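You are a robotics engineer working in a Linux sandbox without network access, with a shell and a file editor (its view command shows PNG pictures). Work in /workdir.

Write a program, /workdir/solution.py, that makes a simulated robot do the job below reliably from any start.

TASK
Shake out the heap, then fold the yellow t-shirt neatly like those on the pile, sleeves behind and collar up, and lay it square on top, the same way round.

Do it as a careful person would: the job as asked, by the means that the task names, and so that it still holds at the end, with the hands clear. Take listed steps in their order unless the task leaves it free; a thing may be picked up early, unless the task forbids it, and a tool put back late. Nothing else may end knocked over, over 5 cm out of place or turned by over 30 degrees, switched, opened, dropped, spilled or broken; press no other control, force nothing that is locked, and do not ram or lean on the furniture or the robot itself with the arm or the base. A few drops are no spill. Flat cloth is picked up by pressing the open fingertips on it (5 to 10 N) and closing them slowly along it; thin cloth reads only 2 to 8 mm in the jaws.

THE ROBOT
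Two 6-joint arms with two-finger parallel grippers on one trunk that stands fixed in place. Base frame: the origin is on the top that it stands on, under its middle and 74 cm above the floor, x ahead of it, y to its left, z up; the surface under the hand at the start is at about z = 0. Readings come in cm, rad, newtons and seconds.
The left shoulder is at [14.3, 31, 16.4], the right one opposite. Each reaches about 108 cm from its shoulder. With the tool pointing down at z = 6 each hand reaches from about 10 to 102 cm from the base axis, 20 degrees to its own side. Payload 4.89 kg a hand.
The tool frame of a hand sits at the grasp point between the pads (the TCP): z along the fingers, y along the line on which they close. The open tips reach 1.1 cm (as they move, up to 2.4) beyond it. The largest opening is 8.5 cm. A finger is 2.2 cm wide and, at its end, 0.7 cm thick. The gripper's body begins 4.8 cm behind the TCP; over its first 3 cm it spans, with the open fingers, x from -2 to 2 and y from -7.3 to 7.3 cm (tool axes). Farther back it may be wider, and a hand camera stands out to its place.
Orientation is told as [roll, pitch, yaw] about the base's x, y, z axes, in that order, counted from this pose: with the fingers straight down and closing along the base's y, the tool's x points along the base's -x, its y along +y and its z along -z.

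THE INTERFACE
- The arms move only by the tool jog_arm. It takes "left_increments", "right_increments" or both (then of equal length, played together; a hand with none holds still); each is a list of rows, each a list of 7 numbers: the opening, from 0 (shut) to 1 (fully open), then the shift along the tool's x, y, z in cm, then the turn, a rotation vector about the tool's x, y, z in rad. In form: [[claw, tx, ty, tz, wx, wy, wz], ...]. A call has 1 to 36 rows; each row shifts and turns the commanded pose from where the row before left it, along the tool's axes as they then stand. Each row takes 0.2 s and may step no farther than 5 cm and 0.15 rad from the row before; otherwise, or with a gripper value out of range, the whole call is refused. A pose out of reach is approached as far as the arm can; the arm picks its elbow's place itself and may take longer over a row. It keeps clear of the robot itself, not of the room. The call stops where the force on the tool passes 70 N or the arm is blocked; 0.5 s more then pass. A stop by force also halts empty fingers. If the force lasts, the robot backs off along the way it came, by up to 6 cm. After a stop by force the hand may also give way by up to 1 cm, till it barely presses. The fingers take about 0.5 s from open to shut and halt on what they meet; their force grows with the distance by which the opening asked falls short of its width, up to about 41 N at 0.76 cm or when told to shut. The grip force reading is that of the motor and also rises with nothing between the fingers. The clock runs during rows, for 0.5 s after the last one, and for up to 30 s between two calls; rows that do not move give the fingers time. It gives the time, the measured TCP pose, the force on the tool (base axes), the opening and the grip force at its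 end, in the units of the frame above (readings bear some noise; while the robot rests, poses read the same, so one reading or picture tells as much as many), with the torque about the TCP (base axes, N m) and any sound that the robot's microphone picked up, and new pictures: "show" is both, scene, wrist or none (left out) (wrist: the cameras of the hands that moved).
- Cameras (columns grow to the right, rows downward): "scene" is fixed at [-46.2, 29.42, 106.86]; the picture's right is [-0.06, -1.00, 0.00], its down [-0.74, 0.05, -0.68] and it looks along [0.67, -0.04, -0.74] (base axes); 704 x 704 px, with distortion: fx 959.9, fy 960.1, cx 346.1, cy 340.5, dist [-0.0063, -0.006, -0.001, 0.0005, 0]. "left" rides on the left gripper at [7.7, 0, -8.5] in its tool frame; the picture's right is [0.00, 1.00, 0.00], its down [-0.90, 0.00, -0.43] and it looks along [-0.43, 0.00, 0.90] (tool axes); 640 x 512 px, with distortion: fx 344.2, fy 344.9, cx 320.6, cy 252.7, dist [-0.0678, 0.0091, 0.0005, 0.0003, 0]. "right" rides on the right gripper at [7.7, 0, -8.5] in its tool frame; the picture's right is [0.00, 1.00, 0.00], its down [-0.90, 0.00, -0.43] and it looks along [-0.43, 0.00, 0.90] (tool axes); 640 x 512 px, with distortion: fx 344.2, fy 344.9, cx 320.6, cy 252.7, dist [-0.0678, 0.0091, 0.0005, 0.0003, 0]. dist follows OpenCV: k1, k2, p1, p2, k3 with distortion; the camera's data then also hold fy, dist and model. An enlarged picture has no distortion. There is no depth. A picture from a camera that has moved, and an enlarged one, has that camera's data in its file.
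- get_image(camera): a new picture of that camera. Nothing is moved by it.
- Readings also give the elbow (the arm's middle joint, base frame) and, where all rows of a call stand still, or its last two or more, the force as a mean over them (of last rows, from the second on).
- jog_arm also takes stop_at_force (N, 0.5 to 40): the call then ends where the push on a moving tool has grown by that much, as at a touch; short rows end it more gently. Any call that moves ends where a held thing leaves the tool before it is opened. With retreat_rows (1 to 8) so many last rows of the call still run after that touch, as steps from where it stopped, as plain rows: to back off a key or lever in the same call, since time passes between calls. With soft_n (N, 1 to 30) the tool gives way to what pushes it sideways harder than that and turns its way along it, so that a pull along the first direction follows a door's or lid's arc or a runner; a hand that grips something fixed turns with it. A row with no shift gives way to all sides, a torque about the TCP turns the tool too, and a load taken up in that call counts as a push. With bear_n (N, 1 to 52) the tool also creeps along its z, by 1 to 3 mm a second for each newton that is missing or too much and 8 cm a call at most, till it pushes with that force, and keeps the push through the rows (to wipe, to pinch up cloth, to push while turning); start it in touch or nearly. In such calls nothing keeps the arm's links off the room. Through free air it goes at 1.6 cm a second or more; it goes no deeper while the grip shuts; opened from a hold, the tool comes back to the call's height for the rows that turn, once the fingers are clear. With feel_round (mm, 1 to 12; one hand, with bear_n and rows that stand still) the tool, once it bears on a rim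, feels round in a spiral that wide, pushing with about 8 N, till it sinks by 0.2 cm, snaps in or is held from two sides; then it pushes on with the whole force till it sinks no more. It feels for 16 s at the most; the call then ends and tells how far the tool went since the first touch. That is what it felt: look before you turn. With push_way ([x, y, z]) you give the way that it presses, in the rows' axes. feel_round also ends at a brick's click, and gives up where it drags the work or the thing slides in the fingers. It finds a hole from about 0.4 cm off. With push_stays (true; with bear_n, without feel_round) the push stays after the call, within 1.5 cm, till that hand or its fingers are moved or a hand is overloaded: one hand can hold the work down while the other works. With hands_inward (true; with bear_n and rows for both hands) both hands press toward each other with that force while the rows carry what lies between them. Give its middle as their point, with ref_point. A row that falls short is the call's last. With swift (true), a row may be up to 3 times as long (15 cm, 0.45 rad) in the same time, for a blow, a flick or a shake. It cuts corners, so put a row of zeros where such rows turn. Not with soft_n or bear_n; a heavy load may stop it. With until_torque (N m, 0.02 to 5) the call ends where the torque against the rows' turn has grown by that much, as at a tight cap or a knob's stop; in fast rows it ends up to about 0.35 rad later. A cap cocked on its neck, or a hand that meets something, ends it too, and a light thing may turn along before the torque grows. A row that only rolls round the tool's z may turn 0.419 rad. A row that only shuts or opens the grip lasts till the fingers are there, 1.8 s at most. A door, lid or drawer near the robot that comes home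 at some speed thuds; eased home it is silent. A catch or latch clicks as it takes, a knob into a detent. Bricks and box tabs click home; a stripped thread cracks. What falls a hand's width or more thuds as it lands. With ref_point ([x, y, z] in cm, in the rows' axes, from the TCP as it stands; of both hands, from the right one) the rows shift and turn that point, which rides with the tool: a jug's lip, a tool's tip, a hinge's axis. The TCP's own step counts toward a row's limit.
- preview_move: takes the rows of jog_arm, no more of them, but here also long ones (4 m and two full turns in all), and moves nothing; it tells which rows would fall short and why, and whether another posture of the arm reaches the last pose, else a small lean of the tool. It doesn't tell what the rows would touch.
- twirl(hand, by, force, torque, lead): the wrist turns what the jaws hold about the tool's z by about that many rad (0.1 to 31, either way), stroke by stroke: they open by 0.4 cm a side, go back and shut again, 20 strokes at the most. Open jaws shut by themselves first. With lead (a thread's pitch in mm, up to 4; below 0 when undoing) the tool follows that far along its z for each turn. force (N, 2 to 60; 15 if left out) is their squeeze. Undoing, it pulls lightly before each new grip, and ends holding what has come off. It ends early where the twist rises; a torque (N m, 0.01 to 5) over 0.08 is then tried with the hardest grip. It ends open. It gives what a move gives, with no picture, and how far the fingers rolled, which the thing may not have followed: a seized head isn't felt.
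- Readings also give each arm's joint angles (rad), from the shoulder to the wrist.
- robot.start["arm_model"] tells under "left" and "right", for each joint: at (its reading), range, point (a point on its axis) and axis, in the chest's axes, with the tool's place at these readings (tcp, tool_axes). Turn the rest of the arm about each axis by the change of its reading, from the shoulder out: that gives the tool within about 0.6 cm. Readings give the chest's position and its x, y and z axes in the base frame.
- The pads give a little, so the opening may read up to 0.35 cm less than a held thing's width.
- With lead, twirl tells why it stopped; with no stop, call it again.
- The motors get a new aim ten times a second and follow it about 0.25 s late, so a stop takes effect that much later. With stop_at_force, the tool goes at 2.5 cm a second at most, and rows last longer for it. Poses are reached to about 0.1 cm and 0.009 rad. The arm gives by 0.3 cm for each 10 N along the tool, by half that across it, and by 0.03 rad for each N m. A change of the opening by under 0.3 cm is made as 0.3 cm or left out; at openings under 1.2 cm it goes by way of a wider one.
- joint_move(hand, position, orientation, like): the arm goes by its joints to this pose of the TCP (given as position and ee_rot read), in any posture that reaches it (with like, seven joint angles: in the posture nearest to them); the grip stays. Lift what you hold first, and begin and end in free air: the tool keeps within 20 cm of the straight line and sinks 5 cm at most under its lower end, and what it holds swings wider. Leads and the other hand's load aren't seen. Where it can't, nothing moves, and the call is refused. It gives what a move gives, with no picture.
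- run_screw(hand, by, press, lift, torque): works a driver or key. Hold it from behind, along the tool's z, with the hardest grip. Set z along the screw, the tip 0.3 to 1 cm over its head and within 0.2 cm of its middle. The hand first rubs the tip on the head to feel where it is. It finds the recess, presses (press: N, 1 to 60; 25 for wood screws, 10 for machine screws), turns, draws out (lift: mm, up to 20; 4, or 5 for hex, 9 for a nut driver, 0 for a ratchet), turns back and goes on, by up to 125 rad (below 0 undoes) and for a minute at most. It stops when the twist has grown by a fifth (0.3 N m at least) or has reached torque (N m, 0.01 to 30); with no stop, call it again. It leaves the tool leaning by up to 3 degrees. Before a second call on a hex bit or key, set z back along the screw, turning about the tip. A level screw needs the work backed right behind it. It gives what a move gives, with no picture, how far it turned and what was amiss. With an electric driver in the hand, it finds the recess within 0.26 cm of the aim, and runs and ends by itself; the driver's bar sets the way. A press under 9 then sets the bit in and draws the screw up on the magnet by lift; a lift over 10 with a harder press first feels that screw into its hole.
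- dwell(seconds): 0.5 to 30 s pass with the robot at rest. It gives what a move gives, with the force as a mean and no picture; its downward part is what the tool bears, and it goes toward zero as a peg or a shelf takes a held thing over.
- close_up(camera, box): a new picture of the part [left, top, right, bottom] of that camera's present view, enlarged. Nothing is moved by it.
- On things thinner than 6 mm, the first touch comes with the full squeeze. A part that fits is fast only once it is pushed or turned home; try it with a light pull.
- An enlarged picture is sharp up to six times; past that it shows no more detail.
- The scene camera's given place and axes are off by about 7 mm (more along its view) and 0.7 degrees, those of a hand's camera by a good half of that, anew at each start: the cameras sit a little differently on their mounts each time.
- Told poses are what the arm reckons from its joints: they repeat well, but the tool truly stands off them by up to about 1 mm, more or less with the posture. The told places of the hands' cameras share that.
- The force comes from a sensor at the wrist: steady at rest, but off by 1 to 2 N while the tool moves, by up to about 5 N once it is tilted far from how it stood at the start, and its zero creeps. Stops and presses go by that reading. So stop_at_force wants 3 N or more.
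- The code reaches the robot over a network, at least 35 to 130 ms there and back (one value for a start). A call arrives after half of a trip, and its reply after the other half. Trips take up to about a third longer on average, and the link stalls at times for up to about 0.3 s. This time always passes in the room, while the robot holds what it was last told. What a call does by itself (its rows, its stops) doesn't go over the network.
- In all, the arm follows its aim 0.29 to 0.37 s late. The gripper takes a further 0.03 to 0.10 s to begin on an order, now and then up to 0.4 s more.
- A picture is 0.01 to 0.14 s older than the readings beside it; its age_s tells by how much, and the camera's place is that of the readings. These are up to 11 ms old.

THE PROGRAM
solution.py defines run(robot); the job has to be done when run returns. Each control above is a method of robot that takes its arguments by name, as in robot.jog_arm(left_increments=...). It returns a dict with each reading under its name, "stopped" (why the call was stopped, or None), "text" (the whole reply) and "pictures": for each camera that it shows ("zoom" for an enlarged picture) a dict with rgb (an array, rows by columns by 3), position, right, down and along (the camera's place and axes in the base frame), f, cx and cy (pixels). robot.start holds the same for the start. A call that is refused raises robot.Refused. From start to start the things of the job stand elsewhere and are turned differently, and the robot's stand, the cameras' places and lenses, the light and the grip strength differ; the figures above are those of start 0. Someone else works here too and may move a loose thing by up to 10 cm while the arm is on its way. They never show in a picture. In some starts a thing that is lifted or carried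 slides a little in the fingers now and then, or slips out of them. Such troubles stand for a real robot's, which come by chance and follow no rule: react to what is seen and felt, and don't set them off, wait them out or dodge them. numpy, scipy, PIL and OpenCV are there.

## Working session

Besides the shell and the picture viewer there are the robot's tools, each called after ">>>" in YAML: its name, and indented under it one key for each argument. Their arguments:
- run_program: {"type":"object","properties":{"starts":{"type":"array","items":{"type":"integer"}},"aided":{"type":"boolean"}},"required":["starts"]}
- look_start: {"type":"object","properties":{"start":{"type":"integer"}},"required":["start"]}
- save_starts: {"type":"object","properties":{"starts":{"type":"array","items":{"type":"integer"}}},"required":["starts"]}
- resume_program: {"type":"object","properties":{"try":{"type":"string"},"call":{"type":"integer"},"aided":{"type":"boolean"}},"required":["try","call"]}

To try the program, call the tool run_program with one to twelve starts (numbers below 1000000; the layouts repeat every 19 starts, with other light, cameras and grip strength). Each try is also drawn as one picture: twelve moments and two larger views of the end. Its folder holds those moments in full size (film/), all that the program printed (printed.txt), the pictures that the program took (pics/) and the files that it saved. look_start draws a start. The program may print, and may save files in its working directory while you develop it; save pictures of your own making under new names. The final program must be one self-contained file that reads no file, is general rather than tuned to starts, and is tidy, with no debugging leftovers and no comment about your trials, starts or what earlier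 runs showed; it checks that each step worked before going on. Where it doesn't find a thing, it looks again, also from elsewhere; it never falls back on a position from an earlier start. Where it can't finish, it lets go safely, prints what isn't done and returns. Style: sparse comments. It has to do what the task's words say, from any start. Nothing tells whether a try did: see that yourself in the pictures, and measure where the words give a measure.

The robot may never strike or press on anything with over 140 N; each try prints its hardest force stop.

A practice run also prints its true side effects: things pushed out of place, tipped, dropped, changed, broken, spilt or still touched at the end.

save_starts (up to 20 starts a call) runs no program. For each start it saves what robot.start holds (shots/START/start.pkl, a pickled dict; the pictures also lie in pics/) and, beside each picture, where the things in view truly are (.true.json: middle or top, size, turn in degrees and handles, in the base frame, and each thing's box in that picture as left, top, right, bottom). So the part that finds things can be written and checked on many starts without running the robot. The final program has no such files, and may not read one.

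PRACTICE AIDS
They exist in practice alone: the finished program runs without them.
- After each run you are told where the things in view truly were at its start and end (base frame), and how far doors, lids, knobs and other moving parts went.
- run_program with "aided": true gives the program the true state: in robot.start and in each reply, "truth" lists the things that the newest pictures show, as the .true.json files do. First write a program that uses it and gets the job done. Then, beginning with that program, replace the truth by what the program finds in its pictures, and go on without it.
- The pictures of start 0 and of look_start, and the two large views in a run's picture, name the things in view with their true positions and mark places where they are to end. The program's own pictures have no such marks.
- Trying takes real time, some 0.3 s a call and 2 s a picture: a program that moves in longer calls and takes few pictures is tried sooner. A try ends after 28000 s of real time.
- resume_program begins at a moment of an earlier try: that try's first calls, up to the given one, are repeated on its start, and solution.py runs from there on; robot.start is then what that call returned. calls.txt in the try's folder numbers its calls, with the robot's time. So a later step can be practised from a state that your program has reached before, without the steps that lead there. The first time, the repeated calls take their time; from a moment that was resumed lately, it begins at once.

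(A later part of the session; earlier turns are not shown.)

>>> run_program:
  starts: [0,6,11,18,3,17]
  aided: true

```text
start 0: the program ran to its end; ended at 164 s after 72 calls; force stops 0; side effects: none; picture: runs/018_start0/film.png
truly, at the start (base frame, cm): yellow t-shirt middle [27.6, 47.9, 3.5], its own corners (two of the hem, then the upper outer ends) [[19.7, 49.9, 0.2], [27.5, 50.3, 0.1], [27.3, 37.9, 0.1], [23.0, 56.2, 0.3]], the middle of its top edge [35.7, 41.1, 0.2], 17% lying open; folded blue t-shirt middle [22.9, -15.4, 5.2], turned -59.0 degrees; folded red t-shirt middle [23.5, -15.9, 3.1], turned -58.0 degrees; folded grey t-shirt middle [23.7, -15.1, 1.0], turned -61.0 degrees
truly, at the end (base frame, cm): yellow t-shirt middle [31.6, 25.8, 0.7], its own corners (two of the hem, then the upper outer ends) [[55.1, 42.4, 1.3], [55.1, 8.4, 1.5], [18.2, 7.6, 0.1], [25.2, 44.7, 0.8]], the middle of its top edge [15.0, 29.6, 0.2], 77% lying open; folded blue t-shirt middle [22.9, -15.4, 5.2], turned -59.0 degrees; folded red t-shirt middle [23.5, -15.9, 3.1], turned -58.0 degrees; folded grey t-shirt middle [23.7, -15.1, 1.0], turned -61.0 degrees
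0.0] w4.25
    length 28.0
[678|56] laid l[47.2, 37.0, 3.6] F[0.4, -0.4, -0.1] w0.36 r[38.0, -22.0, 38.0] F[0.6, -0.4, -0.2] w4.25
  v04_line area 539
    truth H [[49.8, 11.4, 0.1], [41.9, -11.0, 0.2]] S [[56.4, -2.9, 0.1], [44.8, 38.2, 2.0]] N [55.3, 17.0, 0.2] open 0.33 top 5.1
    choose: room 7.0 cost 0.2
[900|69] pinched l[47.3, 37.0, 3.6] F[0.1, -1.2, -0.4] w0.36 r[43.9, -10.2, 2.7] F[-1.5, 0.5, 8.0] w0.72
    length 47.4
[1093|82] laid l[32.0, 31.9, 58.0] F[0.3, -0.2, -0.1] w4.25 r[52.1, -24.1, 3.5] F[-0.4, 0.5, 0.9] w0.36
  v05_line area 686
    truth H [[50.0, 1.7, 0.2], [50.6, -24.6, 0.7]] S [[52.4, 1.6, 0.1], [38.4, 24.1, 1.0]] N [53.1, 17.0, 0.1] open 0.4 top 5.9
    choose: room 9.0 cost 0.1
[1236|90] pinched l[40.3, 21.9, 2.7] F[-1.4, 0.0, 7.5] w0.36 r[52.1, -24.1, 3.6] F[0.0, 0.1, 0.4] w0.36
    length 47.4
    choose: room 3.0 cost -33.0
    across [(array([25., 38., 36.]), array([57., 41.,  4.])), (array([ 25., -10.,  36.]), array([57., -7.,  4.]))]
[1388|99] across l[57.0, 41.5, 3.5] F[0.0, 0.0, -1.0] w0.32 r[57.2, -6.9, 3.6] F[-1.6, 0.6, 0.4] w0.36
  v06_look area 1026
    truth H [[37.1, 12.8, 0.8], [57.4, -8.4, 2.5]] S [[29.4, 4.5, 0.5], [57.6, 44.0, 2.3]] N [39.3, 31.0, 0.2] open 0.58 top 3.5
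    neck fits [0.29, 0.7, 0.23]
    flat? sides 5.50 hem [30.  41.6] sleeves -26.7 22.7 [39.  31.4] -41.3
    choose: room 2.0 cost 1.2
[1490|113] pinched l[52.6, 37.7, 2.8] F[-1.8, -2.1, 9.8] w0.29 r[34.2, 16.8, 2.6] F[2.6, 0.2, 6.0] w0.29
[1669|127] flat l[21.0, 39.7, 2.8] F[-0.2, -3.6, 0.8] w0.29 r[21.1, 12.3, 2.8] F[1.0, -1.0, 2.4] w0.29
  v07_look area 1506
    truth H [[59.3, 41.4, 1.3], [57.8, 7.7, 1.5]] S [[21.1, 6.7, 0.1], [23.4, 48.1, 0.1]] N [14.9, 26.1, 0.2] open 0.84 top 3.9
    neck fits [0.23, 0.95, 0.93]
    flat? sides 0.25 hem [44.6 45.3] sleeves -20.4 21.7 [13.9 26.2] -2.4
    choose: room 2.5 cost 3.2
[1839|144] pinched l[20.2, 40.0, 2.9] F[0.4, 0.2, 7.0] w0.4 r[19.8, 11.5, 2.8] F[1.9, 0.5, 6.9] w0.68
[2020|158] flat l[21.0, 39.6, 2.8] F[0.5, -5.2, 6.9] w0.36 r[21.0, 12.4, 2.8] F[1.9, 0.7, 6.2] w0.36
  v08_look area 1388
    truth H [[55.1, 42.4, 1.3], [55.1, 8.4, 1.5]] S [[18.2, 7.6, 0.1], [25.2, 44.7, 0.8]] N [15.0, 29.6, 0.2] open 0.77 top 4.1
    neck fits [0.4, 0.84, 0.84]
    flat? sides 1.05 hem [39.5 43.4] sleeves -23.0 17.8 [14.1 29.7] -7.7
    choose: room -3.2 cost 3.2
Not done: the arms cannot reach there
[2122|164] trouble l[42.1, 25.1, 50.0] F[0.6, -1.2, -0.6] w8.53 r[38.1, -22.0, 37.9] F[0.2, -0.6, -0.2] w4.28

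start 6: the program ran to its end; ended at 151 s after 59 calls; force stops 0; side effects: none; picture: runs/018_start6/film.png
truly, at the start (base frame, cm): yellow t-shirt middle [27.6, 27.3, 3.5], its own corners (two of the hem, then the upper outer ends) [[19.6, 26.7, 0.2], [26.9, 29.5, 0.1], [30.6, 17.8, 0.1], [20.7, 33.8, 0.3]], the middle of its top edge [37.5, 23.4, 0.2], 17% lying open; folded blue t-shirt middle [18.9, -14.4, 5.2], turned -91.0 degrees; folded red t-shirt middle [19.2, -15.1, 3.1], turned -90.0 degrees; folded grey t-shirt middle [19.7, -14.7, 1.0], turned -93.0 degrees
truly, at the end (base frame, cm): yellow t-shirt middle [39.9, 13.4, 11.0], its own corners (two of the hem, then the upper outer ends) [[50.8, 9.5, 0.2], [47.2, 8.1, 0.2], [43.4, 5.1, 29.1], [33.1, 10.9, 0.1]], the middle of its top edge [35.7, 8.3, 20.5], 15% lying open

  v03_line area 377
    truth H [[40.9, -2.2, 0.8], [47.5, -7.7, 1.9]] S [[55.1, 1.4, 0.1], [38.5, 1.4, 0.1]] N [56.7, -0.1, 1.3] open 0.23 top 6.6
    choose: room 6.9 cost 0.1
[568|37] pinched l[41.4, 3.3, 2.6] F[0.9, -1.0, 7.3] w0.44 r[51.1, -16.2, 3.6] F[-0.8, 1.5, 5.5] w0.44
    length 21.8
[773|47] laid l[46.9, 37.1, 3.5] F[-0.6, -0.5, 1.6] w0.44 r[37.8, -21.8, 37.8] F[-0.4, 0.0, -0.4] w4.28
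  v04_line area 664
    truth H [[51.4, 5.9, 3.1], [40.5, -11.4, 0.2]] S [[51.9, 4.9, 0.1], [45.0, 35.4, 0.6]] N [45.1, 20.8, 0.2] open 0.39 top 4.5
    choose: room 6.3 cost 0.2
[986|60] pinched l[46.9, 37.0, 3.5] F[-0.9, -0.3, 1.4] w0.44 r[40.7, -8.5, 2.6] F[-0.1, -0.6, 8.0] w0.48
    length 45.9
[1167|72] laid l[32.2, 32.0, 58.0] F[-0.3, 0.1, 1.1] w4.24 r[51.9, -23.8, 3.4] F[-0.6, 0.7, 0.1] w0.32
  v05_line area 661
    truth H [[50.2, -2.0, 1.1], [50.4, -23.1, 1.6]] S [[49.5, -1.0, 0.1], [42.8, 27.1, 0.7]] N [44.3, 17.6, 0.3] open 0.4 top 4.6
    choose: room 8.9 cost 0.2
[1429|90] pinched l[44.3, 24.8, 2.6] F[-0.1, 0.7, 8.5] w0.36 r[52.0, -23.8, 3.4] F[-0.1, 0.9, 0.1] w0.32
    length 49.2
    choose: room 3.0 cost -32.2
    across [(array([25., 36., 36.]), array([56., 39.,  4.])), (array([ 25., -14.,  36.]), array([ 56., -11.,   4.]))]
[1544|98] across l[55.9, 38.7, 3.5] F[-0.3, -1.1, 1.4] w0.32 r[56.2, -11.2, 3.6] F[2.3, -0.3, 0.8] w0.32
  v06_look area 1090
    truth H [[37.5, 8.0, 1.3], [57.2, -12.1, 1.3]] S [[27.3, 1.9, 0.7], [57.1, 41.5, 2.1]] N [37.1, 28.7, 0.2] open 0.63 top 3.2
    neck fits [0.28, 0.99, 0.25]
    flat? sides 5.90 hem [30.1 44.4] sleeves -26.5 23.3 [36.1 29.2] -41.5
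    choose: room 2.9 cost 0.6
[1679|116] pinched l[50.0, 36.1, 2.8] F[-1.7, -0.9, 7.5] w0.28 r[30.9, 14.8, 2.6] F[0.4, 0.9, 5.9] w0.24
[1833|128] flat l[21.0, 39.0, 2.7] F[-0.7, 0.2, -1.7] w0.28 r[21.0, 11.6, 2.7] F[-4.0, 1.9, 0.0] w0.24
  v07_look area 1561
    truth H [[60.1, 39.7, 1.2], [59.0, 5.2, 0.8]] S [[22.7, -0.1, 0.2], [21.7, 45.3, 0.1]] N [15.2, 24.4, 0.2] open 0.89 top 3.1
    neck fits [0.26, 0.9, 0.99]
    flat? sides 0.15 hem [44.6 45.1] sleeves -24.7 22.5 [14.1 24.9] -2.5
    choose: room 1.2 cost 3.2
stopped: stopped in row 9 (left hand): the arm was blocked; the commanded pose is now the measured one
[1945|146] pinched l[22.2, 38.4, 3.7] F[-1.3, -1.1, -0.6] w1.44 r[19.7, 9.2, 2.6] F[0.6, 0.0, 1.7] w1.08
Not done: the shirt slipped out of a hand
[1986|150] trouble l[39.9, 38.9, 50.0] F[-0.4, -0.4, -0.3] w0.0 r[40.0, 11.8, 50.0] F[-0.5, 0.2, -1.2] w0.32

start 11: the program ran to its end; ended at 144 s after 59 calls; force stops 1, the hardest at 70 N; side effects: none; picture: runs/018_start11/film.png
truly, at the start (base frame, cm): yellow t-shirt middle [23.6, 17.2, 3.5], its own corners (two of the hem, then the upper outer ends) [[15.8, 19.3, 0.2], [23.6, 19.5, 0.1], [23.1, 7.2, 0.1], [19.2, 25.6, 0.3]], the middle of its top edge [31.5, 10.2, 0.2], 18% lying open; folded blue t-shirt middle [30.9, -27.8, 5.2], turned -96.0 degrees; folded red t-shirt middle [31.1, -28.9, 3.1], turned -95.0 degrees; folded grey t-shirt middle [31.7, -28.6, 1.0], turned -98.0 degrees
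truly, at the end (base frame, cm): yellow t-shirt middle [54.0, 19.2, 1.5], its own corners (two of the hem, then the upper outer ends) [[59.4, 35.0, 0.5], [37.9, 21.3, 0.7], [57.9, -10.7, 0.8], [57.3, 38.9, 3.5]], the middle of its top edge [56.4, 15.9, 0.6], 35% lying open; folded blue t-shirt middle [30.9, -27.8, 5.2], turned -96.0 degrees; folded grey t-shirt middle [31.7, -28.6, 1.0], turned -98.0 degrees; folded red t-shirt middle [31.1, -28.9, 3.1], turned -95.0 degrees
6.6, 0.5, 2.6] F[0.7, -1.4, 7.9] w0.44 r[50.9, -16.2, 3.6] F[-0.5, 0.9, 2.7] w0.4
    length 22.2
[679|43] laid l[46.9, 37.0, 3.6] F[-0.3, -0.9, 1.1] w0.4 r[38.0, -22.0, 37.9] F[0.2, 0.0, 0.0] w4.24
  v04_line area 563
    truth H [[52.2, 7.9, 2.0], [50.0, -7.5, 0.8]] S [[49.7, -5.3, 1.4], [44.9, 37.8, 1.8]] N [55.3, 13.6, 2.2] open 0.34 top 4.8
    choose: room 6.8 cost 0.2
[928|57] pinched l[46.9, 37.0, 3.6] F[0.2, -0.8, 1.2] w0.4 r[48.8, -4.5, 2.9] F[0.0, -0.9, 8.0] w0.8
    length 41.6
[1139|70] laid l[32.1, 31.9, 57.9] F[0.4, -0.5, 0.1] w4.24 r[52.1, -24.1, 3.6] F[0.1, 0.2, 1.5] w0.76
  v05_line area 422
    truth H [[42.3, 16.1, 0.2], [44.4, 3.4, 3.1]] S [[53.1, -23.5, 2.1], [50.4, 22.3, 0.9]] N [50.1, -2.5, 0.3] open 0.26 top 5.1
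    choose: room 5.2 cost 0.3
[1284|78] pinched l[50.0, 19.9, 2.6] F[-1.5, 0.6, 8.2] w0.44 r[52.1, -24.1, 3.6] F[-0.2, 0.5, 1.3] w0.76
    length 44.1
[1461|91] laid l[46.9, 36.9, 3.5] F[0.0, -0.9, 0.7] w0.44 r[38.1, -22.0, 38.1] F[0.5, -0.8, 0.0] w4.2
  v06_line area 631
    truth H [[55.4, 9.7, 1.4], [48.3, -2.8, 0.2]] S [[42.9, -9.2, 1.1], [49.2, 36.0, 2.1]] N [49.8, 15.8, 1.3] open 0.38 top 4.8
    choose: room 5.9 cost 0.3
[1591|100] pinched l[47.0, 36.8, 3.5] F[-0.2, -1.1, 1.3] w0.44 r[41.9, -6.5, 2.6] F[-0.9, -0.8, 8.2] w0.44
    length 43.6
[1737|112] laid l[31.9, 32.3, 57.9] F[-0.1, -0.1, 0.2] w4.24 r[51.7, -24.0, 3.5] F[-0.1, 1.0, 1.1] w0.4
  v07_line area 517
    truth H [[44.6, 22.2, 0.3], [48.1, 1.4, 0.8]] S [[49.6, -25.4, 1.2], [48.6, 23.9, 1.7]] N [51.1, -0.5, 2.3] open 0.32 top 4.5
    choose: room 6.3 cost 0.3
[1912|126] pinched l[48.7, 21.7, 2.6] F[0.1, 1.0, 7.8] w0.76 r[51.8, -24.0, 3.5] F[-0.5, 0.3, 1.0] w0.4
    length 45.9
    choose: room 2.8 cost -32.3
    across [(array([25., 34., 36.]), array([56., 37.,  4.])), (array([ 25., -13.,  36.]), array([ 56., -10.,   4.]))]
[2087|136] across l[55.9, 37.0, 3.6] F[-1.4, -1.7, 6.6] w0.68 r[56.4, -9.8, 3.5] F[-0.5, 2.6, 1.8] w0.36
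  v08_look area 574
    truth H [[59.4, 35.0, 0.5], [37.9, 21.3, 0.7]] S [[57.9, -10.7, 0.8], [57.3, 38.9, 3.5]] N [56.4, 15.9, 0.6] open 0.35 top 4.8
    choose: room 0.1 cost 1.8
  tight travel 0.5 (0.5, 'right', 'rail', 'heel', 4)
stopped: stopped in row 4 (right hand): the force on the tool passed its limit at 70 N (the readings are from after the stop); the commanded pose is now the me
Not done: a hand ran into something
[2165|144] trouble l[42.0, 17.6, 50.0] F[-0.2, -0.5, 0.5] w8.47 r[56.0, -12.6, 12.5] F[0.3, -0.3, 0.4] w4.28

start 18: the program ran to its end; ended at 215 s after 98 calls; force stops 0; side effects: none; picture: runs/018_start18/film.png
truly, at the start (base frame, cm): yellow t-shirt middle [22.3, 16.6, 3.5], its own corners (two of the hem, then the upper outer ends) [[15.1, 20.2, 0.2], [22.8, 18.8, 0.1], [19.8, 6.9, 0.1], [19.7, 25.7, 0.3]], the middle of its top edge [28.6, 8.1, 0.2], 17% lying open; folded blue t-shirt middle [25.6, -21.0, 5.2], turned -66.0 degrees; folded red t-shirt middle [26.2, -21.5, 3.1], turned -65.0 degrees; folded grey t-shirt middle [26.5, -20.8, 1.0], turned -68.0 degrees
truly, at the end (base frame, cm): yellow t-shirt middle [25.3, -22.1, 7.4], its own corners (two of the hem, then the upper outer ends) [[35.0, -10.4, 6.7], [38.2, -23.2, 7.4], [23.7, -17.6, 7.5], [33.3, -23.6, 7.8]], the middle of its top edge [36.0, -19.0, 7.2], 27% lying open; folded blue t-shirt middle [25.6, -21.0, 5.2], turned -66.0 degrees; folded red t-shirt middle [26.2, -21.5, 3.1], turned -65.0 degrees; folded grey t-shirt middle [26.5, -20.8, 1.0], turned -68.0 degrees
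en 0.87 top 3.6
    neck fits [0.26, 0.93, 0.92]
    flat? sides 0.20 hem [44.4 45.4] sleeves -23.9 24.3 [13.9 21.5] -3.3
    choose: room 1.1 cost 2.8
    left [55.6  2.9] [ -0. -15.  -3.] [-36. -12.   5.]
    right [25.8 -2.1] [  0.   0. 157.] [  0.   0. 157.]
[1953|142] pinched l[55.4, 4.9, 2.8] F[0.9, -0.7, 7.1] w0.29 r[26.0, 0.1, 2.7] F[-0.6, -2.4, 9.0] w0.32
  v09_look area 1156
    truth H [[59.0, 36.4, 1.3], [58.8, 19.5, 2.3]] S [[26.8, 26.3, 2.2], [21.6, 45.5, 0.8]] N [14.8, 21.4, 0.2] open 0.66 top 3.6
    side -1 edge [6.8 8.8 9.4] hem 46.1
    choose: room 1.1 cost 2.0
    left [22.7 44.3] [  0.  15. -23.] [ 36.  24. -11.]
    right [56.8 35. ] [ -0. -15.  -3.] [ 36. -12. -12.]
stopped: stopped in row 12 (left hand): the arm was blocked; the commanded pose is now the measured one
[2161|162] pinched l[24.6, 43.6, 2.8] F[0.5, -0.6, 4.0] w0.25 r[56.4, 33.2, 2.9] F[0.7, 0.6, 1.9] w0.32
  v10_look area 760
    truth H [[57.8, 20.2, 1.7], [59.0, 17.8, 2.1]] S [[26.6, 24.0, 1.0], [19.8, 17.4, 3.7]] N [14.4, 20.9, 0.2] open 0.43 top 6.1
    side 1 edge [7.2 8.1 8.5] hem 46.0
    choose: room 1.9 cost 4.2
[2250|180] pinched l[57.5, 24.6, 3.0] F[-1.0, 2.6, 8.0] w0.36 r[57.0, 12.4, 2.9] F[-1.7, -2.0, 8.9] w0.32
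    choose: room 1.0 cost 2.4
[2314|184] over l[19.4, 26.6, 6.3] F[2.4, 0.0, -0.7] w0.36 r[17.0, 14.5, 6.1] F[0.7, -0.8, 0.9] w0.32
  v11_look area 356
    truth H [[9.5, 22.1, 0.2], [13.7, 18.7, 4.8]] S [[26.4, 24.1, 0.9], [18.6, 16.9, 1.6]] N [14.3, 20.9, 0.2] open 0.22 top 5.8
    packet a [-3.4 19.5] b [-9.   8.3] hem-nose 25.7
    choose: room 11.1 cost 0.0
  v12_pile area 446
    truth H [[9.5, 22.1, 0.2], [13.7, 18.7, 4.8]] S [[26.4, 24.1, 0.9], [18.6, 16.9, 1.6]] N [14.3, 20.9, 0.2] open 0.22 top 5.8
pile [ 25.4 -21.4] 23.7 [22.9 20.1  5. ]
    choose: room 2.0 cost 1.8
    place [array([-21., -28., -61.]), array([ 15.,  11., 115.])]
[2440|198] pinched l[31.3, 27.5, 3.3] F[1.1, 2.3, 8.0] w0.29 r[30.6, 13.1, 3.5] F[2.4, -1.6, 8.8] w0.68
    truth H [[35.7, -10.3, 0.2], [41.9, -21.5, 3.0]] S [[37.5, -11.6, 14.5], [41.7, -19.7, 8.2]] N [42.9, -15.8, 3.9] open 0.08 top 27.4
[2625|208] placed l[14.0, -17.5, 10.3] F[3.4, 2.1, 0.8] w0.25 r[20.0, -31.5, 10.5] F[0.8, 2.9, 3.2] w0.68
    choose: room 11.2 cost 0.0
  v13_end area 461
    truth H [[35.0, -10.4, 6.7], [38.2, -23.2, 7.4]] S [[23.7, -17.6, 7.5], [33.3, -23.6, 7.8]] N [36.0, -19.0, 7.2] open 0.27 top 10.5
    edges off (rear, right / front, left) [[-0.8, -0.9], [0.5, -0.7]] fill 0.94
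done

start 3: the program ran to its end; ended at 22 s after 16 calls; force stops 0; side effects: none; picture: runs/018_start3/film.png
truly, at the start (base frame, cm): yellow t-shirt middle [29.4, 35.9, 3.5], its own corners (two of the hem, then the upper outer ends) [[21.8, 33.0, 0.2], [28.1, 37.8, 0.1], [34.9, 27.5, 0.1], [20.9, 40.1, 0.3]], the middle of its top edge [40.0, 34.8, 0.2], 17% lying open; folded blue t-shirt middle [28.7, -20.3, 5.2], turned -113.0 degrees; folded red t-shirt middle [28.6, -21.0, 3.1], turned -112.0 degrees; folded grey t-shirt middle [29.3, -20.5, 1.0], turned -115.0 degrees
truly, at the end (base frame, cm): yellow t-shirt middle [29.4, 35.9, 3.5], its own corners (two of the hem, then the upper outer ends) [[21.8, 33.0, 0.2], [28.1, 37.8, 0.1], [34.9, 27.5, 0.1], [20.9, 40.1, 0.3]], the middle of its top edge [40.0, 34.8, 0.2], 17% lying open; folded blue t-shirt middle [28.7, -20.3, 5.2], turned -113.0 degrees; folded red t-shirt middle [28.6, -21.0, 3.1], turned -112.0 degrees; folded grey t-shirt middle [29.3, -20.5, 1.0], turned -115.0 degrees
walls [65.  64.7]
    choose: room 13.2 cost 0.0
  v01_pile area 441
    truth H [[21.8, 33.0, 0.2], [28.1, 37.8, 0.1]] S [[34.9, 27.5, 0.1], [20.9, 40.1, 0.3]] N [40.0, 34.8, 0.2] open 0.17 top 12.7
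    truth blue [28.7, -20.3, 5.2] -23.0
pile [ 28.4 -20.5] -23.1 [22.7 20.   5.4]
    choose: room 2.3 cost 0.0
fell short 10.2 time_s: 9.7
left_position: [32.07, 32.03, 58.05]
left_ee_rot: [0.0, -0.087, -0.348]
left_force: [0.5, -0.2, 0.0]
left_wrist_torque: [0.01, 0.05, 0.01]
left_width: 4.28
left_finger_force: 0.0
left_joint angles: [-0.178, -0.415, 0.0, 1.257, 0.916, 1.527, -0.524]
left_elbow: [-10.81, 38.29, 55.3]
right
fell short 9.9 time_s: 14.4
left_position: [32.05, 32.05, 58.05]
left_ee_rot: [0.0, -0.087, -0.348]
left_force: [0.8, -0.4, 0.0]
left_wrist_torque: [0.04, 0.1, 0.03]
left_width: 4.28
left_finger_force: 0.0
left_joint angles: [-0.18, -0.415, 0.0, 1.257, 0.916, 1.527, -0.525]
left_elbow: [-10.8, 38.19, 55.31]
right_
fell short 9.9 time_s: 18.8
left_position: [32.04, 32.03, 58.04]
left_ee_rot: [0.0, -0.087, -0.348]
left_force: [0.6, 0.2, 0.0]
left_wrist_torque: [-0.04, 0.08, 0.01]
left_width: 4.28
left_finger_force: 0.2
left_joint angles: [-0.178, -0.415, 0.0, 1.258, 0.916, 1.527, -0.524]
left_elbow: [-10.81, 38.29, 55.29]
rig
Not done: an arm was held up
[37|22] trouble l[32.0, 32.0, 58.0] F[1.0, 0.2, -0.3] w4.28 r[36.8, -0.5, 30.3] F[0.3, -0.6, 0.4] w8.49

start 17: the program ran to its end; ended at 162 s after 64 calls; force stops 1, the hardest at 77 N; side effects: none; picture: runs/018_start17/film.png
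truly, at the start (base frame, cm): yellow t-shirt middle [31.5, 23.7, 3.5], its own corners (two of the hem, then the upper outer ends) [[23.6, 22.3, 0.2], [30.6, 25.8, 0.1], [35.3, 14.4, 0.1], [24.0, 29.5, 0.3]], the middle of its top edge [41.7, 20.6, 0.2], 17% lying open; folded blue t-shirt middle [15.7, -21.4, 5.2], turned -99.0 degrees
truly, at the end (base frame, cm): yellow t-shirt middle [50.0, 17.6, 0.7], its own corners (two of the hem, then the upper outer ends) [[32.4, 1.5, 1.0], [57.3, -11.5, 0.3], [39.0, 18.5, 0.1], [38.2, 35.6, 0.7]], the middle of its top edge [58.0, 37.9, 1.0], 57% lying open; folded blue t-shirt middle [15.7, -21.4, 5.2], turned -99.0 degrees; folded grey t-shirt middle [16.4, -22.4, 1.0], turned -100.0 degrees; folded red t-shirt middle [15.8, -22.7, 3.1], turned -98.0 degrees
h 25.0
[761|50] laid l[47.1, 36.9, 3.5] F[0.0, -0.9, 0.2] w0.36 r[38.1, -21.7, 37.9] F[-0.2, -0.2, -0.3] w4.28
  v04_line area 706
    truth H [[50.9, 10.0, 0.9], [51.8, -13.8, 0.5]] S [[51.0, 11.3, 0.1], [40.7, 29.9, 0.4]] N [46.2, 25.3, 0.2] open 0.4 top 4.2
    choose: room 4.1 cost 0.3
[1008|64] pinched l[47.1, 36.9, 3.5] F[-0.7, -0.9, 0.0] w0.36 r[51.3, -10.6, 2.6] F[-1.3, -0.5, 7.7] w0.56
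    length 47.8
[1207|78] laid l[31.9, 32.0, 57.9] F[0.2, -0.2, -0.1] w4.24 r[52.0, -24.2, 3.5] F[-0.2, -0.1, 0.5] w0.24
  v05_line area 690
    truth H [[44.5, 4.5, 1.8], [54.9, -22.9, 2.1]] S [[42.5, 10.7, 2.0], [53.1, 19.0, 0.1]] N [35.9, 20.7, 1.6] open 0.41 top 3.4
    choose: room 7.5 cost 0.2
[1442|93] pinched l[35.7, 18.6, 2.7] F[-0.2, -1.6, 8.0] w0.68 r[51.9, -24.1, 3.5] F[-0.3, 0.5, 0.0] w0.24
    length 45.7
[1594|103] laid l[46.9, 37.0, 3.5] F[-0.3, -0.7, 0.1] w0.44 r[38.1, -22.0, 38.0] F[0.2, 0.2, 0.0] w4.24
  v06_line area 439
    truth H [[57.7, 3.3, 0.2], [49.2, -8.5, 0.2]] S [[53.2, 15.4, 0.1], [46.9, 24.8, 0.1]] N [45.7, 37.6, 1.6] open 0.27 top 6.9
    choose: room 5.4 cost 0.2
[1776|117] pinched l[46.9, 36.9, 3.5] F[-0.5, -1.1, 0.8] w0.44 r[49.5, -6.0, 2.6] F[-2.1, -0.9, 7.8] w0.6
    length 43.1
[1917|130] laid l[32.0, 31.9, 57.9] F[0.2, -0.8, -0.5] w4.28 r[52.1, -24.1, 3.6] F[-0.5, 1.4, 2.5] w0.4
  v07_line area 511
    truth H [[58.7, -1.4, 0.2], [54.0, -23.5, 0.7]] S [[46.8, 3.1, 0.7], [45.8, 8.1, 0.1]] N [43.3, 20.2, 0.2] open 0.31 top 4.9
    choose: room 9.0 cost 0.2
[2149|144] pinched l[42.6, 20.2, 2.6] F[0.2, 1.0, 7.1] w0.72 r[52.1, -24.1, 3.6] F[0.3, 0.5, 2.3] w0.36
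    length 45.5
    choose: room 3.0 cost -32.5
    across [(array([25., 34., 36.]), array([56., 37.,  4.])), (array([ 25., -12.,  36.]), array([56., -9.,  4.]))]
[2240|153] across l[56.3, 37.1, 3.5] F[-0.8, -3.6, 1.6] w0.4 r[56.4, -9.5, 3.6] F[-1.5, 3.1, 5.1] w0.36
  v08_look area 988
    truth H [[32.4, 1.5, 1.0], [57.3, -11.5, 0.3]] S [[39.0, 18.5, 0.1], [38.2, 35.6, 0.7]] N [58.0, 37.9, 1.0] open 0.57 top 3.3
    neck fits [1.28, 0.88, 0.87]
    choose: room 0.2 cost 1.0
  tight travel 0.7 (0.7, 'right', 'rail', 'heel', 4)
  tight -1.3 (-1.3, 'right', 'rail', 'palm', 1)
stopped: stopped in row 3 (right hand): the force on the tool passed its limit at 77 N (the readings are from after the stop); the commanded pose is now the me
Not done: a hand ran into something
[2281|162] trouble l[41.9, 17.5, 49.9] F[0.0, -0.2, -1.3] w8.48 r[56.2, -6.0, 11.8] F[-18.6, 1.4, 18.5] w4.16
```

```bash
cd /workdir; ls; wc -l src/*.py; cat src/a_motion.py
```

```text
__pycache__
pics
runs
shots
solution.py
src
start0
tools
view
   361 src/a_motion.py
   324 src/a_motion_old.py
   291 src/b_see.py
    75 src/b_see_old.py
   113 src/base.py
   476 src/c_job.py
    56 src/dbg.py
    50 src/dbg_old.py
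    14 src/e1.py
    69 src/e10.py
    74 src/e11.py
    75 src/e12.py
    63 src/e13.py
    73 src/e14.py
   116 src/e15.py
    24 src/e2.py
    39 src/e3.py
    68 src/e4.py
    20 src/e5.py
    23 src/e6.py
    52 src/e7.py
    20 src/e8.py
    35 src/e9.py
    29 src/ex.py
    47 src/ex2.py
  2587 total
"""Shakes out a heaped t-shirt, folds it and lays it on the pile. Lengths in cm, base frame."""
from itertools import product

import cv2
import numpy as np
from scipy import ndimage
from scipy.optimize import least_squares
from scipy.spatial.transform import Rotation

HANDS = ("left", "right")
OTHER = {"left": "right", "right": "left"}
UP = np.array([0.0, 0.0, 1.0])
DOWN = np.diag([-1.0, 1.0, -1.0])
FULL_OPENING = 8.5


class Trouble(Exception):
    pass


def vec(*values):
    return np.array(values, float)


def at(xy, z):
    return vec(xy[0], xy[1], z)


def unit(v):
    return v / np.maximum(np.linalg.norm(v, axis=-1, keepdims=True), 1e-9)


def perp(v):
    return vec(-v[1], v[0])


def heading(v):
    return float(np.degrees(np.arctan2(v[1], v[0])))


def direction(degrees):
    return vec(np.cos(np.radians(degrees)), np.sin(np.radians(degrees)))


def wrap(degrees, period=360.0):
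    return (degrees + period / 2) % period - period / 2


def spin(axis, angle):
    return cv2.Rodrigues(np.asarray(axis, float) * angle)[0]


def rotvec(R):
    return Rotation.from_matrix(R).as_rotvec()


def tool(yaw=0.0, lean=0.0, roll=0.0):
    """Tool axes: fingers down, leaning by `lean` degrees towards the heading `yaw`, closing across it."""
    return Rotation.from_euler("xyz", [roll, -lean, yaw], degrees=True).as_matrix() @ DOWN


def tipped(R, way, degrees):
    """The same tool with its fingers swung towards the level direction `way`."""
    return spin(np.cross(-UP, at(unit(way), 0)), np.radians(degrees)) @ R


def blend(a, b, t):
    return a[0] + (b[0] - a[0]) * t, turned(a[1], b[1], t), b[2]


def tips(p, R, claw=0.0):
    """The pose that puts the shut fingertips at p."""
    return p - 2.4 * R[:, 2], R, claw


def turned(R, Q, t):
    return spin(rotvec(Q @ R.T), t) @ R


def tip_reach(opening):
    """How far the fingertips stand beyond the TCP."""
    return np.sqrt(5.7 ** 2 - (opening / 2 - 0.6) ** 2) - 3.3


# ---------------------------------------------------------------- arm model

class Arm:
    """Kinematics and a capsule outline of one arm, for many joint settings at once."""
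    JOINTS = [0, 1, 3, 4, 5, 6]
    # base, shoulder, upper arm, elbow, forearm, three wrist links, palm, camera, sensor box, knuckles, fingertips
    RADII = vec(7.2, 6.2, 5.4, 6.0, 4.2, 4.2, 4.2, 4.2, 2.2, 2.2, 2.0, 1.3, 1.0)
    GUARD = vec(1.0, 1.0, 3.0, 0.8, 2.0, 0.0, 1.5)

    def __init__(self, model, chest):
        self.zero = np.array(model["at"])[self.JOINTS]
        self.limits = np.array(model["range"])[self.JOINTS]
        self.points = np.array(model["point"])[self.JOINTS] + chest
        self.axes = np.array([unit(a) for a in np.array(model["axis"])[self.JOINTS]])
        self.skew = np.array([np.cross(np.eye(3), a) for a in self.axes])
        self.tcp = np.array(model["tcp"]) + chest
        self.tool = Rotation.from_matrix(np.array(model["tool_axes"]).T).as_matrix()

    def forward(self, q):
        angle = (q - self.zero)[..., None, None]
        turns = np.eye(3) + np.sin(angle) * self.skew + (1 - np.cos(angle)) * (self.skew @ self.skew)
        R, t, points, axes = np.eye(3), np.zeros((len(q), 3)), np.zeros((len(q), 6, 3)), np.zeros((len(q), 6, 3))
        for i in range(6):
            points[:, i], axes[:, i] = R @ self.points[i] + t, R @ self.axes[i]
            R = R @ turns[:, i]
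            t = points[:, i] - R @ self.points[i]
        return R @ self.tcp + t, R @ self.tool, points, axes

    def inverse(self, p, R, q):
        for _ in range(10):
            x, Q, points, axes = self.forward(q)
            miss = np.hstack([p - x, 10 * np.cross(Q, R, axis=1).sum(2)])
            if np.abs(miss).max() < 0.1:
                break
            J = np.dstack([np.cross(axes, x[:, None] - points), 20 * axes])
            step = (J @ np.linalg.solve(J.transpose(0, 2, 1) @ J + np.eye(6), miss[..., None]))[..., 0]
            q = np.clip(q + step / np.maximum(1, np.abs(step).max(1, keepdims=True) / 0.4), *self.limits.T)
        return q, np.linalg.norm(miss, axis=1)

    def links(self, q, claw):
        x, R, P, _ = self.forward(q)
        X, Y, Z = R.transpose(2, 0, 1)
        P, claw = P.transpose(1, 0, 2), np.reshape(claw, (-1, 1))
        inward = unit(P[1] - P[0])
        elbow, palm, heel = P[2] + 13.1 * inward, (3.6 + 1.6 * claw) * Y, (1.5 + 4.0 * claw) * Y
        return np.array([(P[0] - 16 * UP, P[0] + UP), (P[0], P[1] + 1.5 * inward), (P[1], elbow),
                         (elbow + 1.5 * inward, P[2]), (P[2], P[3]), (P[3] - 1.8 * inward, P[4]),
                         (P[4] - 1.8 * unit(P[5] - P[4]), P[5]), (P[5] - 1.8 * Z, x - 14 * Z),
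                         (x - 7 * Z - palm, x - 7 * Z + palm),
                         (x - 12 * Z + 3 * X, x - 10.5 * Z + 9.5 * X),
                         (x - 9.5 * Z - 4.5 * X, x - 13 * Z - 4.5 * X),
                         (x - 3.3 * Z - heel, x - 3.3 * Z + heel), (x - 4.3 * claw * Y, x + 4.3 * claw * Y)]).transpose(2, 0, 1, 3)


MAST = np.array([[(0, 0, 0), (0, 0, 3)], [(-6, 0, 11), (6, 0, 11)], [(-2, 0, 10), (-16, 0, 70)]], float)
MAST_RADII = vec(5.5, 3.0, 2.5)


def gap(A, ra, B, rb):
    """Least distance between two sets of capsules, for each leading index."""
    def dot(u, v):
        return np.einsum("...k,...k", u, v)
    a, b = (A[..., 1, :] - A[..., 0, :])[..., :, None, :], (B[..., 1, :] - B[..., 0, :])[..., None, :, :]
    r = A[..., :, None, 0, :] - B[..., None, :, 0, :]
    aa, bb, ab, ar, br = dot(a, a) + 1e-6, dot(b, b) + 1e-6, dot(a, b), dot(a, r), dot(b, r)
    s = np.clip((ab * br - ar * bb) / (aa * bb - ab * ab), 0, 1)
    t = np.clip((ab * s + br) / bb, 0, 1)
    s = np.clip((ab * t - ar) / aa, 0, 1)
    return (np.linalg.norm(r + s[..., None] * a - t[..., None] * b, axis=-1) - ra[:, None] - rb).min((-1, -2))


# ---------------------------------------------------------------- moving

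READY = {"left": (vec(40, 26, 32), tool(-20, -5), None), "right": (vec(40, -18, 32), tool(20, -5), None)}


class Hands:
    def __init__(self, robot):
        self.robot = robot
        self.now = robot.start
        if "arm_model" not in self.now:  #dbg
            self.now = dict(self.now, arm_model=pickle.load(open("/workdir/shots/14/start.pkl", "rb"))["arm_model"])  #dbg
        chest = vec(*self.now["chest position"])
        self.arms = {h: Arm(self.now["arm_model"][h], chest) for h in HANDS}
        self.claw = {h: float(np.clip(self.width(h) / FULL_OPENING, 0, 1)) for h in HANDS}
        self.walls, self.pile = vec(99, 99), None

    def holds(self, hand):
        return self.claw[hand] == 0 and self.width(hand) > 0.11

    def width(self, hand):
        return self.now[hand + "_width"]

    def force(self, hand):
        return vec(*self.now[hand + "_force"])

    def position(self, hand):
        return vec(*self.now[hand + "_position"])

    def axes(self, hand):
        return Rotation.from_euler("xyz", self.now[hand + "_ee_rot"]).as_matrix() @ DOWN

    def pose(self, hand):
        return self.position(hand), self.axes(hand), self.claw[hand]

    def joints(self, hand):
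        return vec(*self.now[hand + "_joint angles"])[Arm.JOINTS]

    def room(self, links):
        """Clearance of one arm from the walls, the table, the pile, the mast and itself."""
        r = Arm.RADII
        pile = np.full(len(links), 99.0)
        if self.pile:
            points = links[:, 2:, :1] + np.linspace(0, 1, 5)[:, None] * (links[:, 2:, 1:] - links[:, 2:, :1])
            pile = (self.pile.outside(points) - r[2:, None]).min((1, 2))
        rails = np.array([[(self.walls[0] + 0.5, -90, 14), (self.walls[0] + 0.5, 90, 14)],
                          [(-50, self.walls[1] + 2.5, 14), (90, self.walls[1] + 2.5, 14)]])
        return np.min([pile, (self.walls + (-1, 1.5) - links[:, 2:, :, :2] - r[2:, None, None]).min((1, 2, 3)),
                       gap(links[:, 2:], r[2:], np.vstack([rails, MAST]), np.r_[4, 4, MAST_RADII]),
                       (links[:, 3:11, :, 2] - r[3:11, None]).min((1, 2)) + 1.5,
                       gap(links[:, 6:], r[6:] + Arm.GUARD, links[:, :3], r[:3]),
                       gap(links[:, 8:], r[8:], links[:, 4:5], r[4:5])], 0)

    def follow(self, hand, paths, lead=0):
        """The arm's links along equally long paths, and each path's own clearance (far below zero when out of reach)."""
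        arm = self.arms[hand]
        P, R, claw = (np.array([[pose[k] for pose in path] for path in paths]) for k in range(3))
        q = np.tile(self.joints(hand), (len(paths), 1))
        p0, R0, _ = self.pose(hand)
        turn = Rotation.from_matrix(R[:, 0] @ R0.T).as_rotvec()
        for k in np.arange(1, lead) / lead:
            q, _ = arm.inverse(p0 + k * (P[:, 0] - p0), Rotation.from_rotvec(k * turn).as_matrix() @ R0, q)
        settings, misses = [], []
        for i in range(P.shape[1]):
            q, miss = arm.inverse(P[:, i], R[:, i], q)
            settings.append(q)
            misses.append(miss)
        q, miss = np.stack(settings, 1).reshape(-1, 6), np.stack(misses, 1).ravel()
        links = arm.links(q, claw.ravel())
        slack = np.c_[q - arm.limits[:, 0], arm.limits[:, 1] - q, q[:, 2] - 0.15, np.abs(np.sin(q[:, 4])) - 0.15].min(1)
        room = np.where(miss > 0.5, -20 - miss, np.minimum(self.room(links), 2 + 20 * slack))
        return links.reshape(*claw.shape, *links.shape[1:]), room.reshape(claw.shape).min(1)

    @staticmethod
    def apart(one, other):
        return gap(one, Arm.RADII, other, Arm.RADII).min(-1) - 3

    def clearance(self, paths):
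        followed = {h: self.follow(h, [paths.get(h) or [self.pose(h)]]) for h in HANDS}
        return min(*(followed[h][1][0] for h in paths), self.apart(followed["left"][0], followed["right"][0])[0])

    def choose(self, options, enough=2.0):
        """Of each hand's (cost, way) options, those that are cheap and leave room; also how much room."""
        ranked = []
        for h, choices in options.items():
            cost = np.array([choice[0] for choice in choices])
            links, room = self.follow(h, [choice[1] for choice in choices], lead=5)
            if len(options) == 1:
                room = np.minimum(room, self.apart(links, self.follow(OTHER[h], [[self.pose(OTHER[h])]])[0]))
            order = np.argsort(cost - 2 * np.minimum(room, enough))[:60]
            ranked.append((order, cost[order], links[order], room[order]))
        picks = np.indices([len(entry[0]) for entry in ranked]).reshape(len(ranked), -1)
        cost = sum(entry[1][pick] for entry, pick in zip(ranked, picks))
        room = np.min([entry[3][pick] for entry, pick in zip(ranked, picks)], 0)
        unchecked = np.full(len(room), len(ranked) > 1)
        while True:
            order = np.argsort(cost - 2 * np.minimum(room, enough))
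            if not unchecked[order[0]]:
                break
            batch = order[unchecked[order]][:30]
            room[batch] = np.minimum(room[batch], self.apart(*(entry[2][pick[batch]] for entry, pick in zip(ranked, picks))))
            unchecked[batch] = False
        best = order[0]
        print("    choose: room %.1f cost %.1f" % (room[best], cost[best]))  #dbg
        return {h: options[h][entry[0][pick[best]]][1] for h, entry, pick in zip(options, ranked, picks)}, room[best]

    def trace(self, ways, step=4.8, turn=0.145, start=None):
        """Rows of poses through way points (position, axes, claw); what is left out stays as it was."""
        last = {h: self.pose(h) for h in ways} | (start or {})
        paths = {h: [] for h in ways}
        for i in range(max(map(len, ways.values()))):
            goal, rows = {}, 1
            for h, way in ways.items():
                given = (*way[i], None, None) if i < len(way) else (None,) * 3
                goal[h] = tuple(last[h][k] if given[k] is None else given[k] for k in range(3))
                rows = max(rows, np.linalg.norm(goal[h][0] - last[h][0]) / (step[i] if np.ndim(step) else step),
                           np.linalg.norm(rotvec(goal[h][1] @ last[h][1].T)) / turn)
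            rows = int(np.ceil(rows))
            for h in ways:
                paths[h] += [blend(last[h], goal[h], k / rows) for k in range(1, rows + 1)]
            last = goal
        return paths

    def play(self, paths, **options):
        """Runs the rows; tells whether the hands got to their end. A hand that is pushed hard or loses its cloth is trouble."""
        rows = max(map(len, paths.values()))
        holders = [h for h in HANDS if self.holds(h) and all(pose[2] == 0 for pose in paths.get(h, []))]
        most = 3 if options.get("swift") else 1
        for part in np.array_split(np.arange(rows), int(np.ceil(rows / 35))):
            increments = {}
            for h, path in paths.items():
                p, R, _ = self.pose(h)
                increments[h + "_increments"] = table = []
                for i in part:
                    target, axes, self.claw[h] = path[min(i, len(path) - 1)]
                    shift, turn = R.T @ (target - p), rotvec(R.T @ axes)
                    shift *= min(1, 4.99 * most / max(np.linalg.norm(shift), 1e-9))
                    turn *= min(1, 0.1495 * most / max(np.linalg.norm(turn), 1e-9))
                    table.append([float(v) for v in (self.claw[h], *shift, *turn)])
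                    p, R = p + R @ shift, R @ spin(turn, 1)
            self.now = self.robot.jog_arm(**increments, **options)
            stopped = self.now["stopped"]
            if stopped: print("stopped:", stopped[:150])  #dbg
            if stopped and "force" in stopped:
                raise Trouble("a hand ran into something")
            if not all(self.holds(h) for h in holders):
                raise Trouble("the shirt slipped out of a hand")
            if stopped:
                return False
        off = max(np.linalg.norm(self.position(h) - path[-1][0]) for h, path in paths.items())
        if off > 1.5 and "bear_n" not in options: print("fell short", round(off, 1), self.now.get("text", "")[:300])  #dbg
        return off < 1.5 or "bear_n" in options

    def go(self, ways, step=4.8):
        """Steadily through way points, going on once from where the rows were broken off."""
        paths = self.trace(ways, step)
        room = self.clearance(paths)
        if room < 1.0: print("  tight", round(room, 1), why(self, paths))  #dbg
        if room < min(-2.5, self.clearance({h: [self.pose(h)] for h in ways}) - 1):
            raise Trouble("no clear way for the arms")
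        if self.play(paths):
            return
        off = sum(np.linalg.norm([pose[0] - self.position(h) for pose in path], axis=1) for h, path in paths.items())
        if off[-1] > 3 and not self.play({h: path[np.argmin(off):] for h, path in paths.items()}):
            raise Trouble("an arm was held up")

    def route(self, goals):
        """Legs to one pose for each hand: straight, one hand after the other, or by a detour."""
        routes = [[goals]]
        if len(goals) > 1:
            routes += [[{h: goals[h]} for h in order] for order in (HANDS, HANDS[::-1])]
        routes += [[{h: READY[h] for h in via}, {h: goals.get(h, self.pose(h)) for h in {*goals, *via}}] for via in (HANDS[:1], HANDS[1:], HANDS)]
        routes += [[{h: READY[h]} for h in order] + [{h: goals.get(h, self.pose(h)) for h in HANDS}] for order in (HANDS, HANDS[::-1])]
        enough, best = min(2.0, self.clearance({h: [self.pose(h)] for h in goals}) - 0.3), None
        for legs in routes:
            paths = self.trace({h: [leg.get(h, (None,)) for leg in legs] for h in HANDS if any(h in leg for leg in legs)}, 8, 0.3)
            room = self.clearance(paths)
            if not best or room > best[0] + 0.3:
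                best = room, legs
                worst = paths  #dbg
            if room >= min(enough, self.clearance({h: path[-1:] for h, path in paths.items()}) - 0.3):
                break
        if best[0] < 1: print("  tight travel", round(best[0], 1), why(self, worst))  #dbg
        if best[0] < min(-2, enough - 1):
            raise Trouble("no clear way for the arms")
        return best[1]

    def travel(self, goals):
        """Quickly through free air; where an arm is held up, back a little and by another way."""
        for _ in range(3):
            for leg in self.route(goals):
                before = {h: self.pose(h) for h in leg}
                if not self.play(self.trace({h: [goal] for h, goal in leg.items()}, 9, 0.3), swift=True):
                    break
            else:
                return
            self.play(self.trace({h: [blend(self.pose(h), pose, 0.3)] for h, pose in before.items()}))
            self.play(self.trace({h: [blend(self.pose(h), READY[h], 0.5)] for h in before}))
        raise Trouble("an arm was held up")

    def picture(self, camera, box=None):
        if box is None:
            reply = self.robot.get_image(camera=camera)
        else:
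            reply = self.robot.close_up(camera=camera, box=[int(v) for v in box])
        self.truth = reply.get("truth")  #dbg
        return reply["pictures"][camera if box is None else "zoom"]
```

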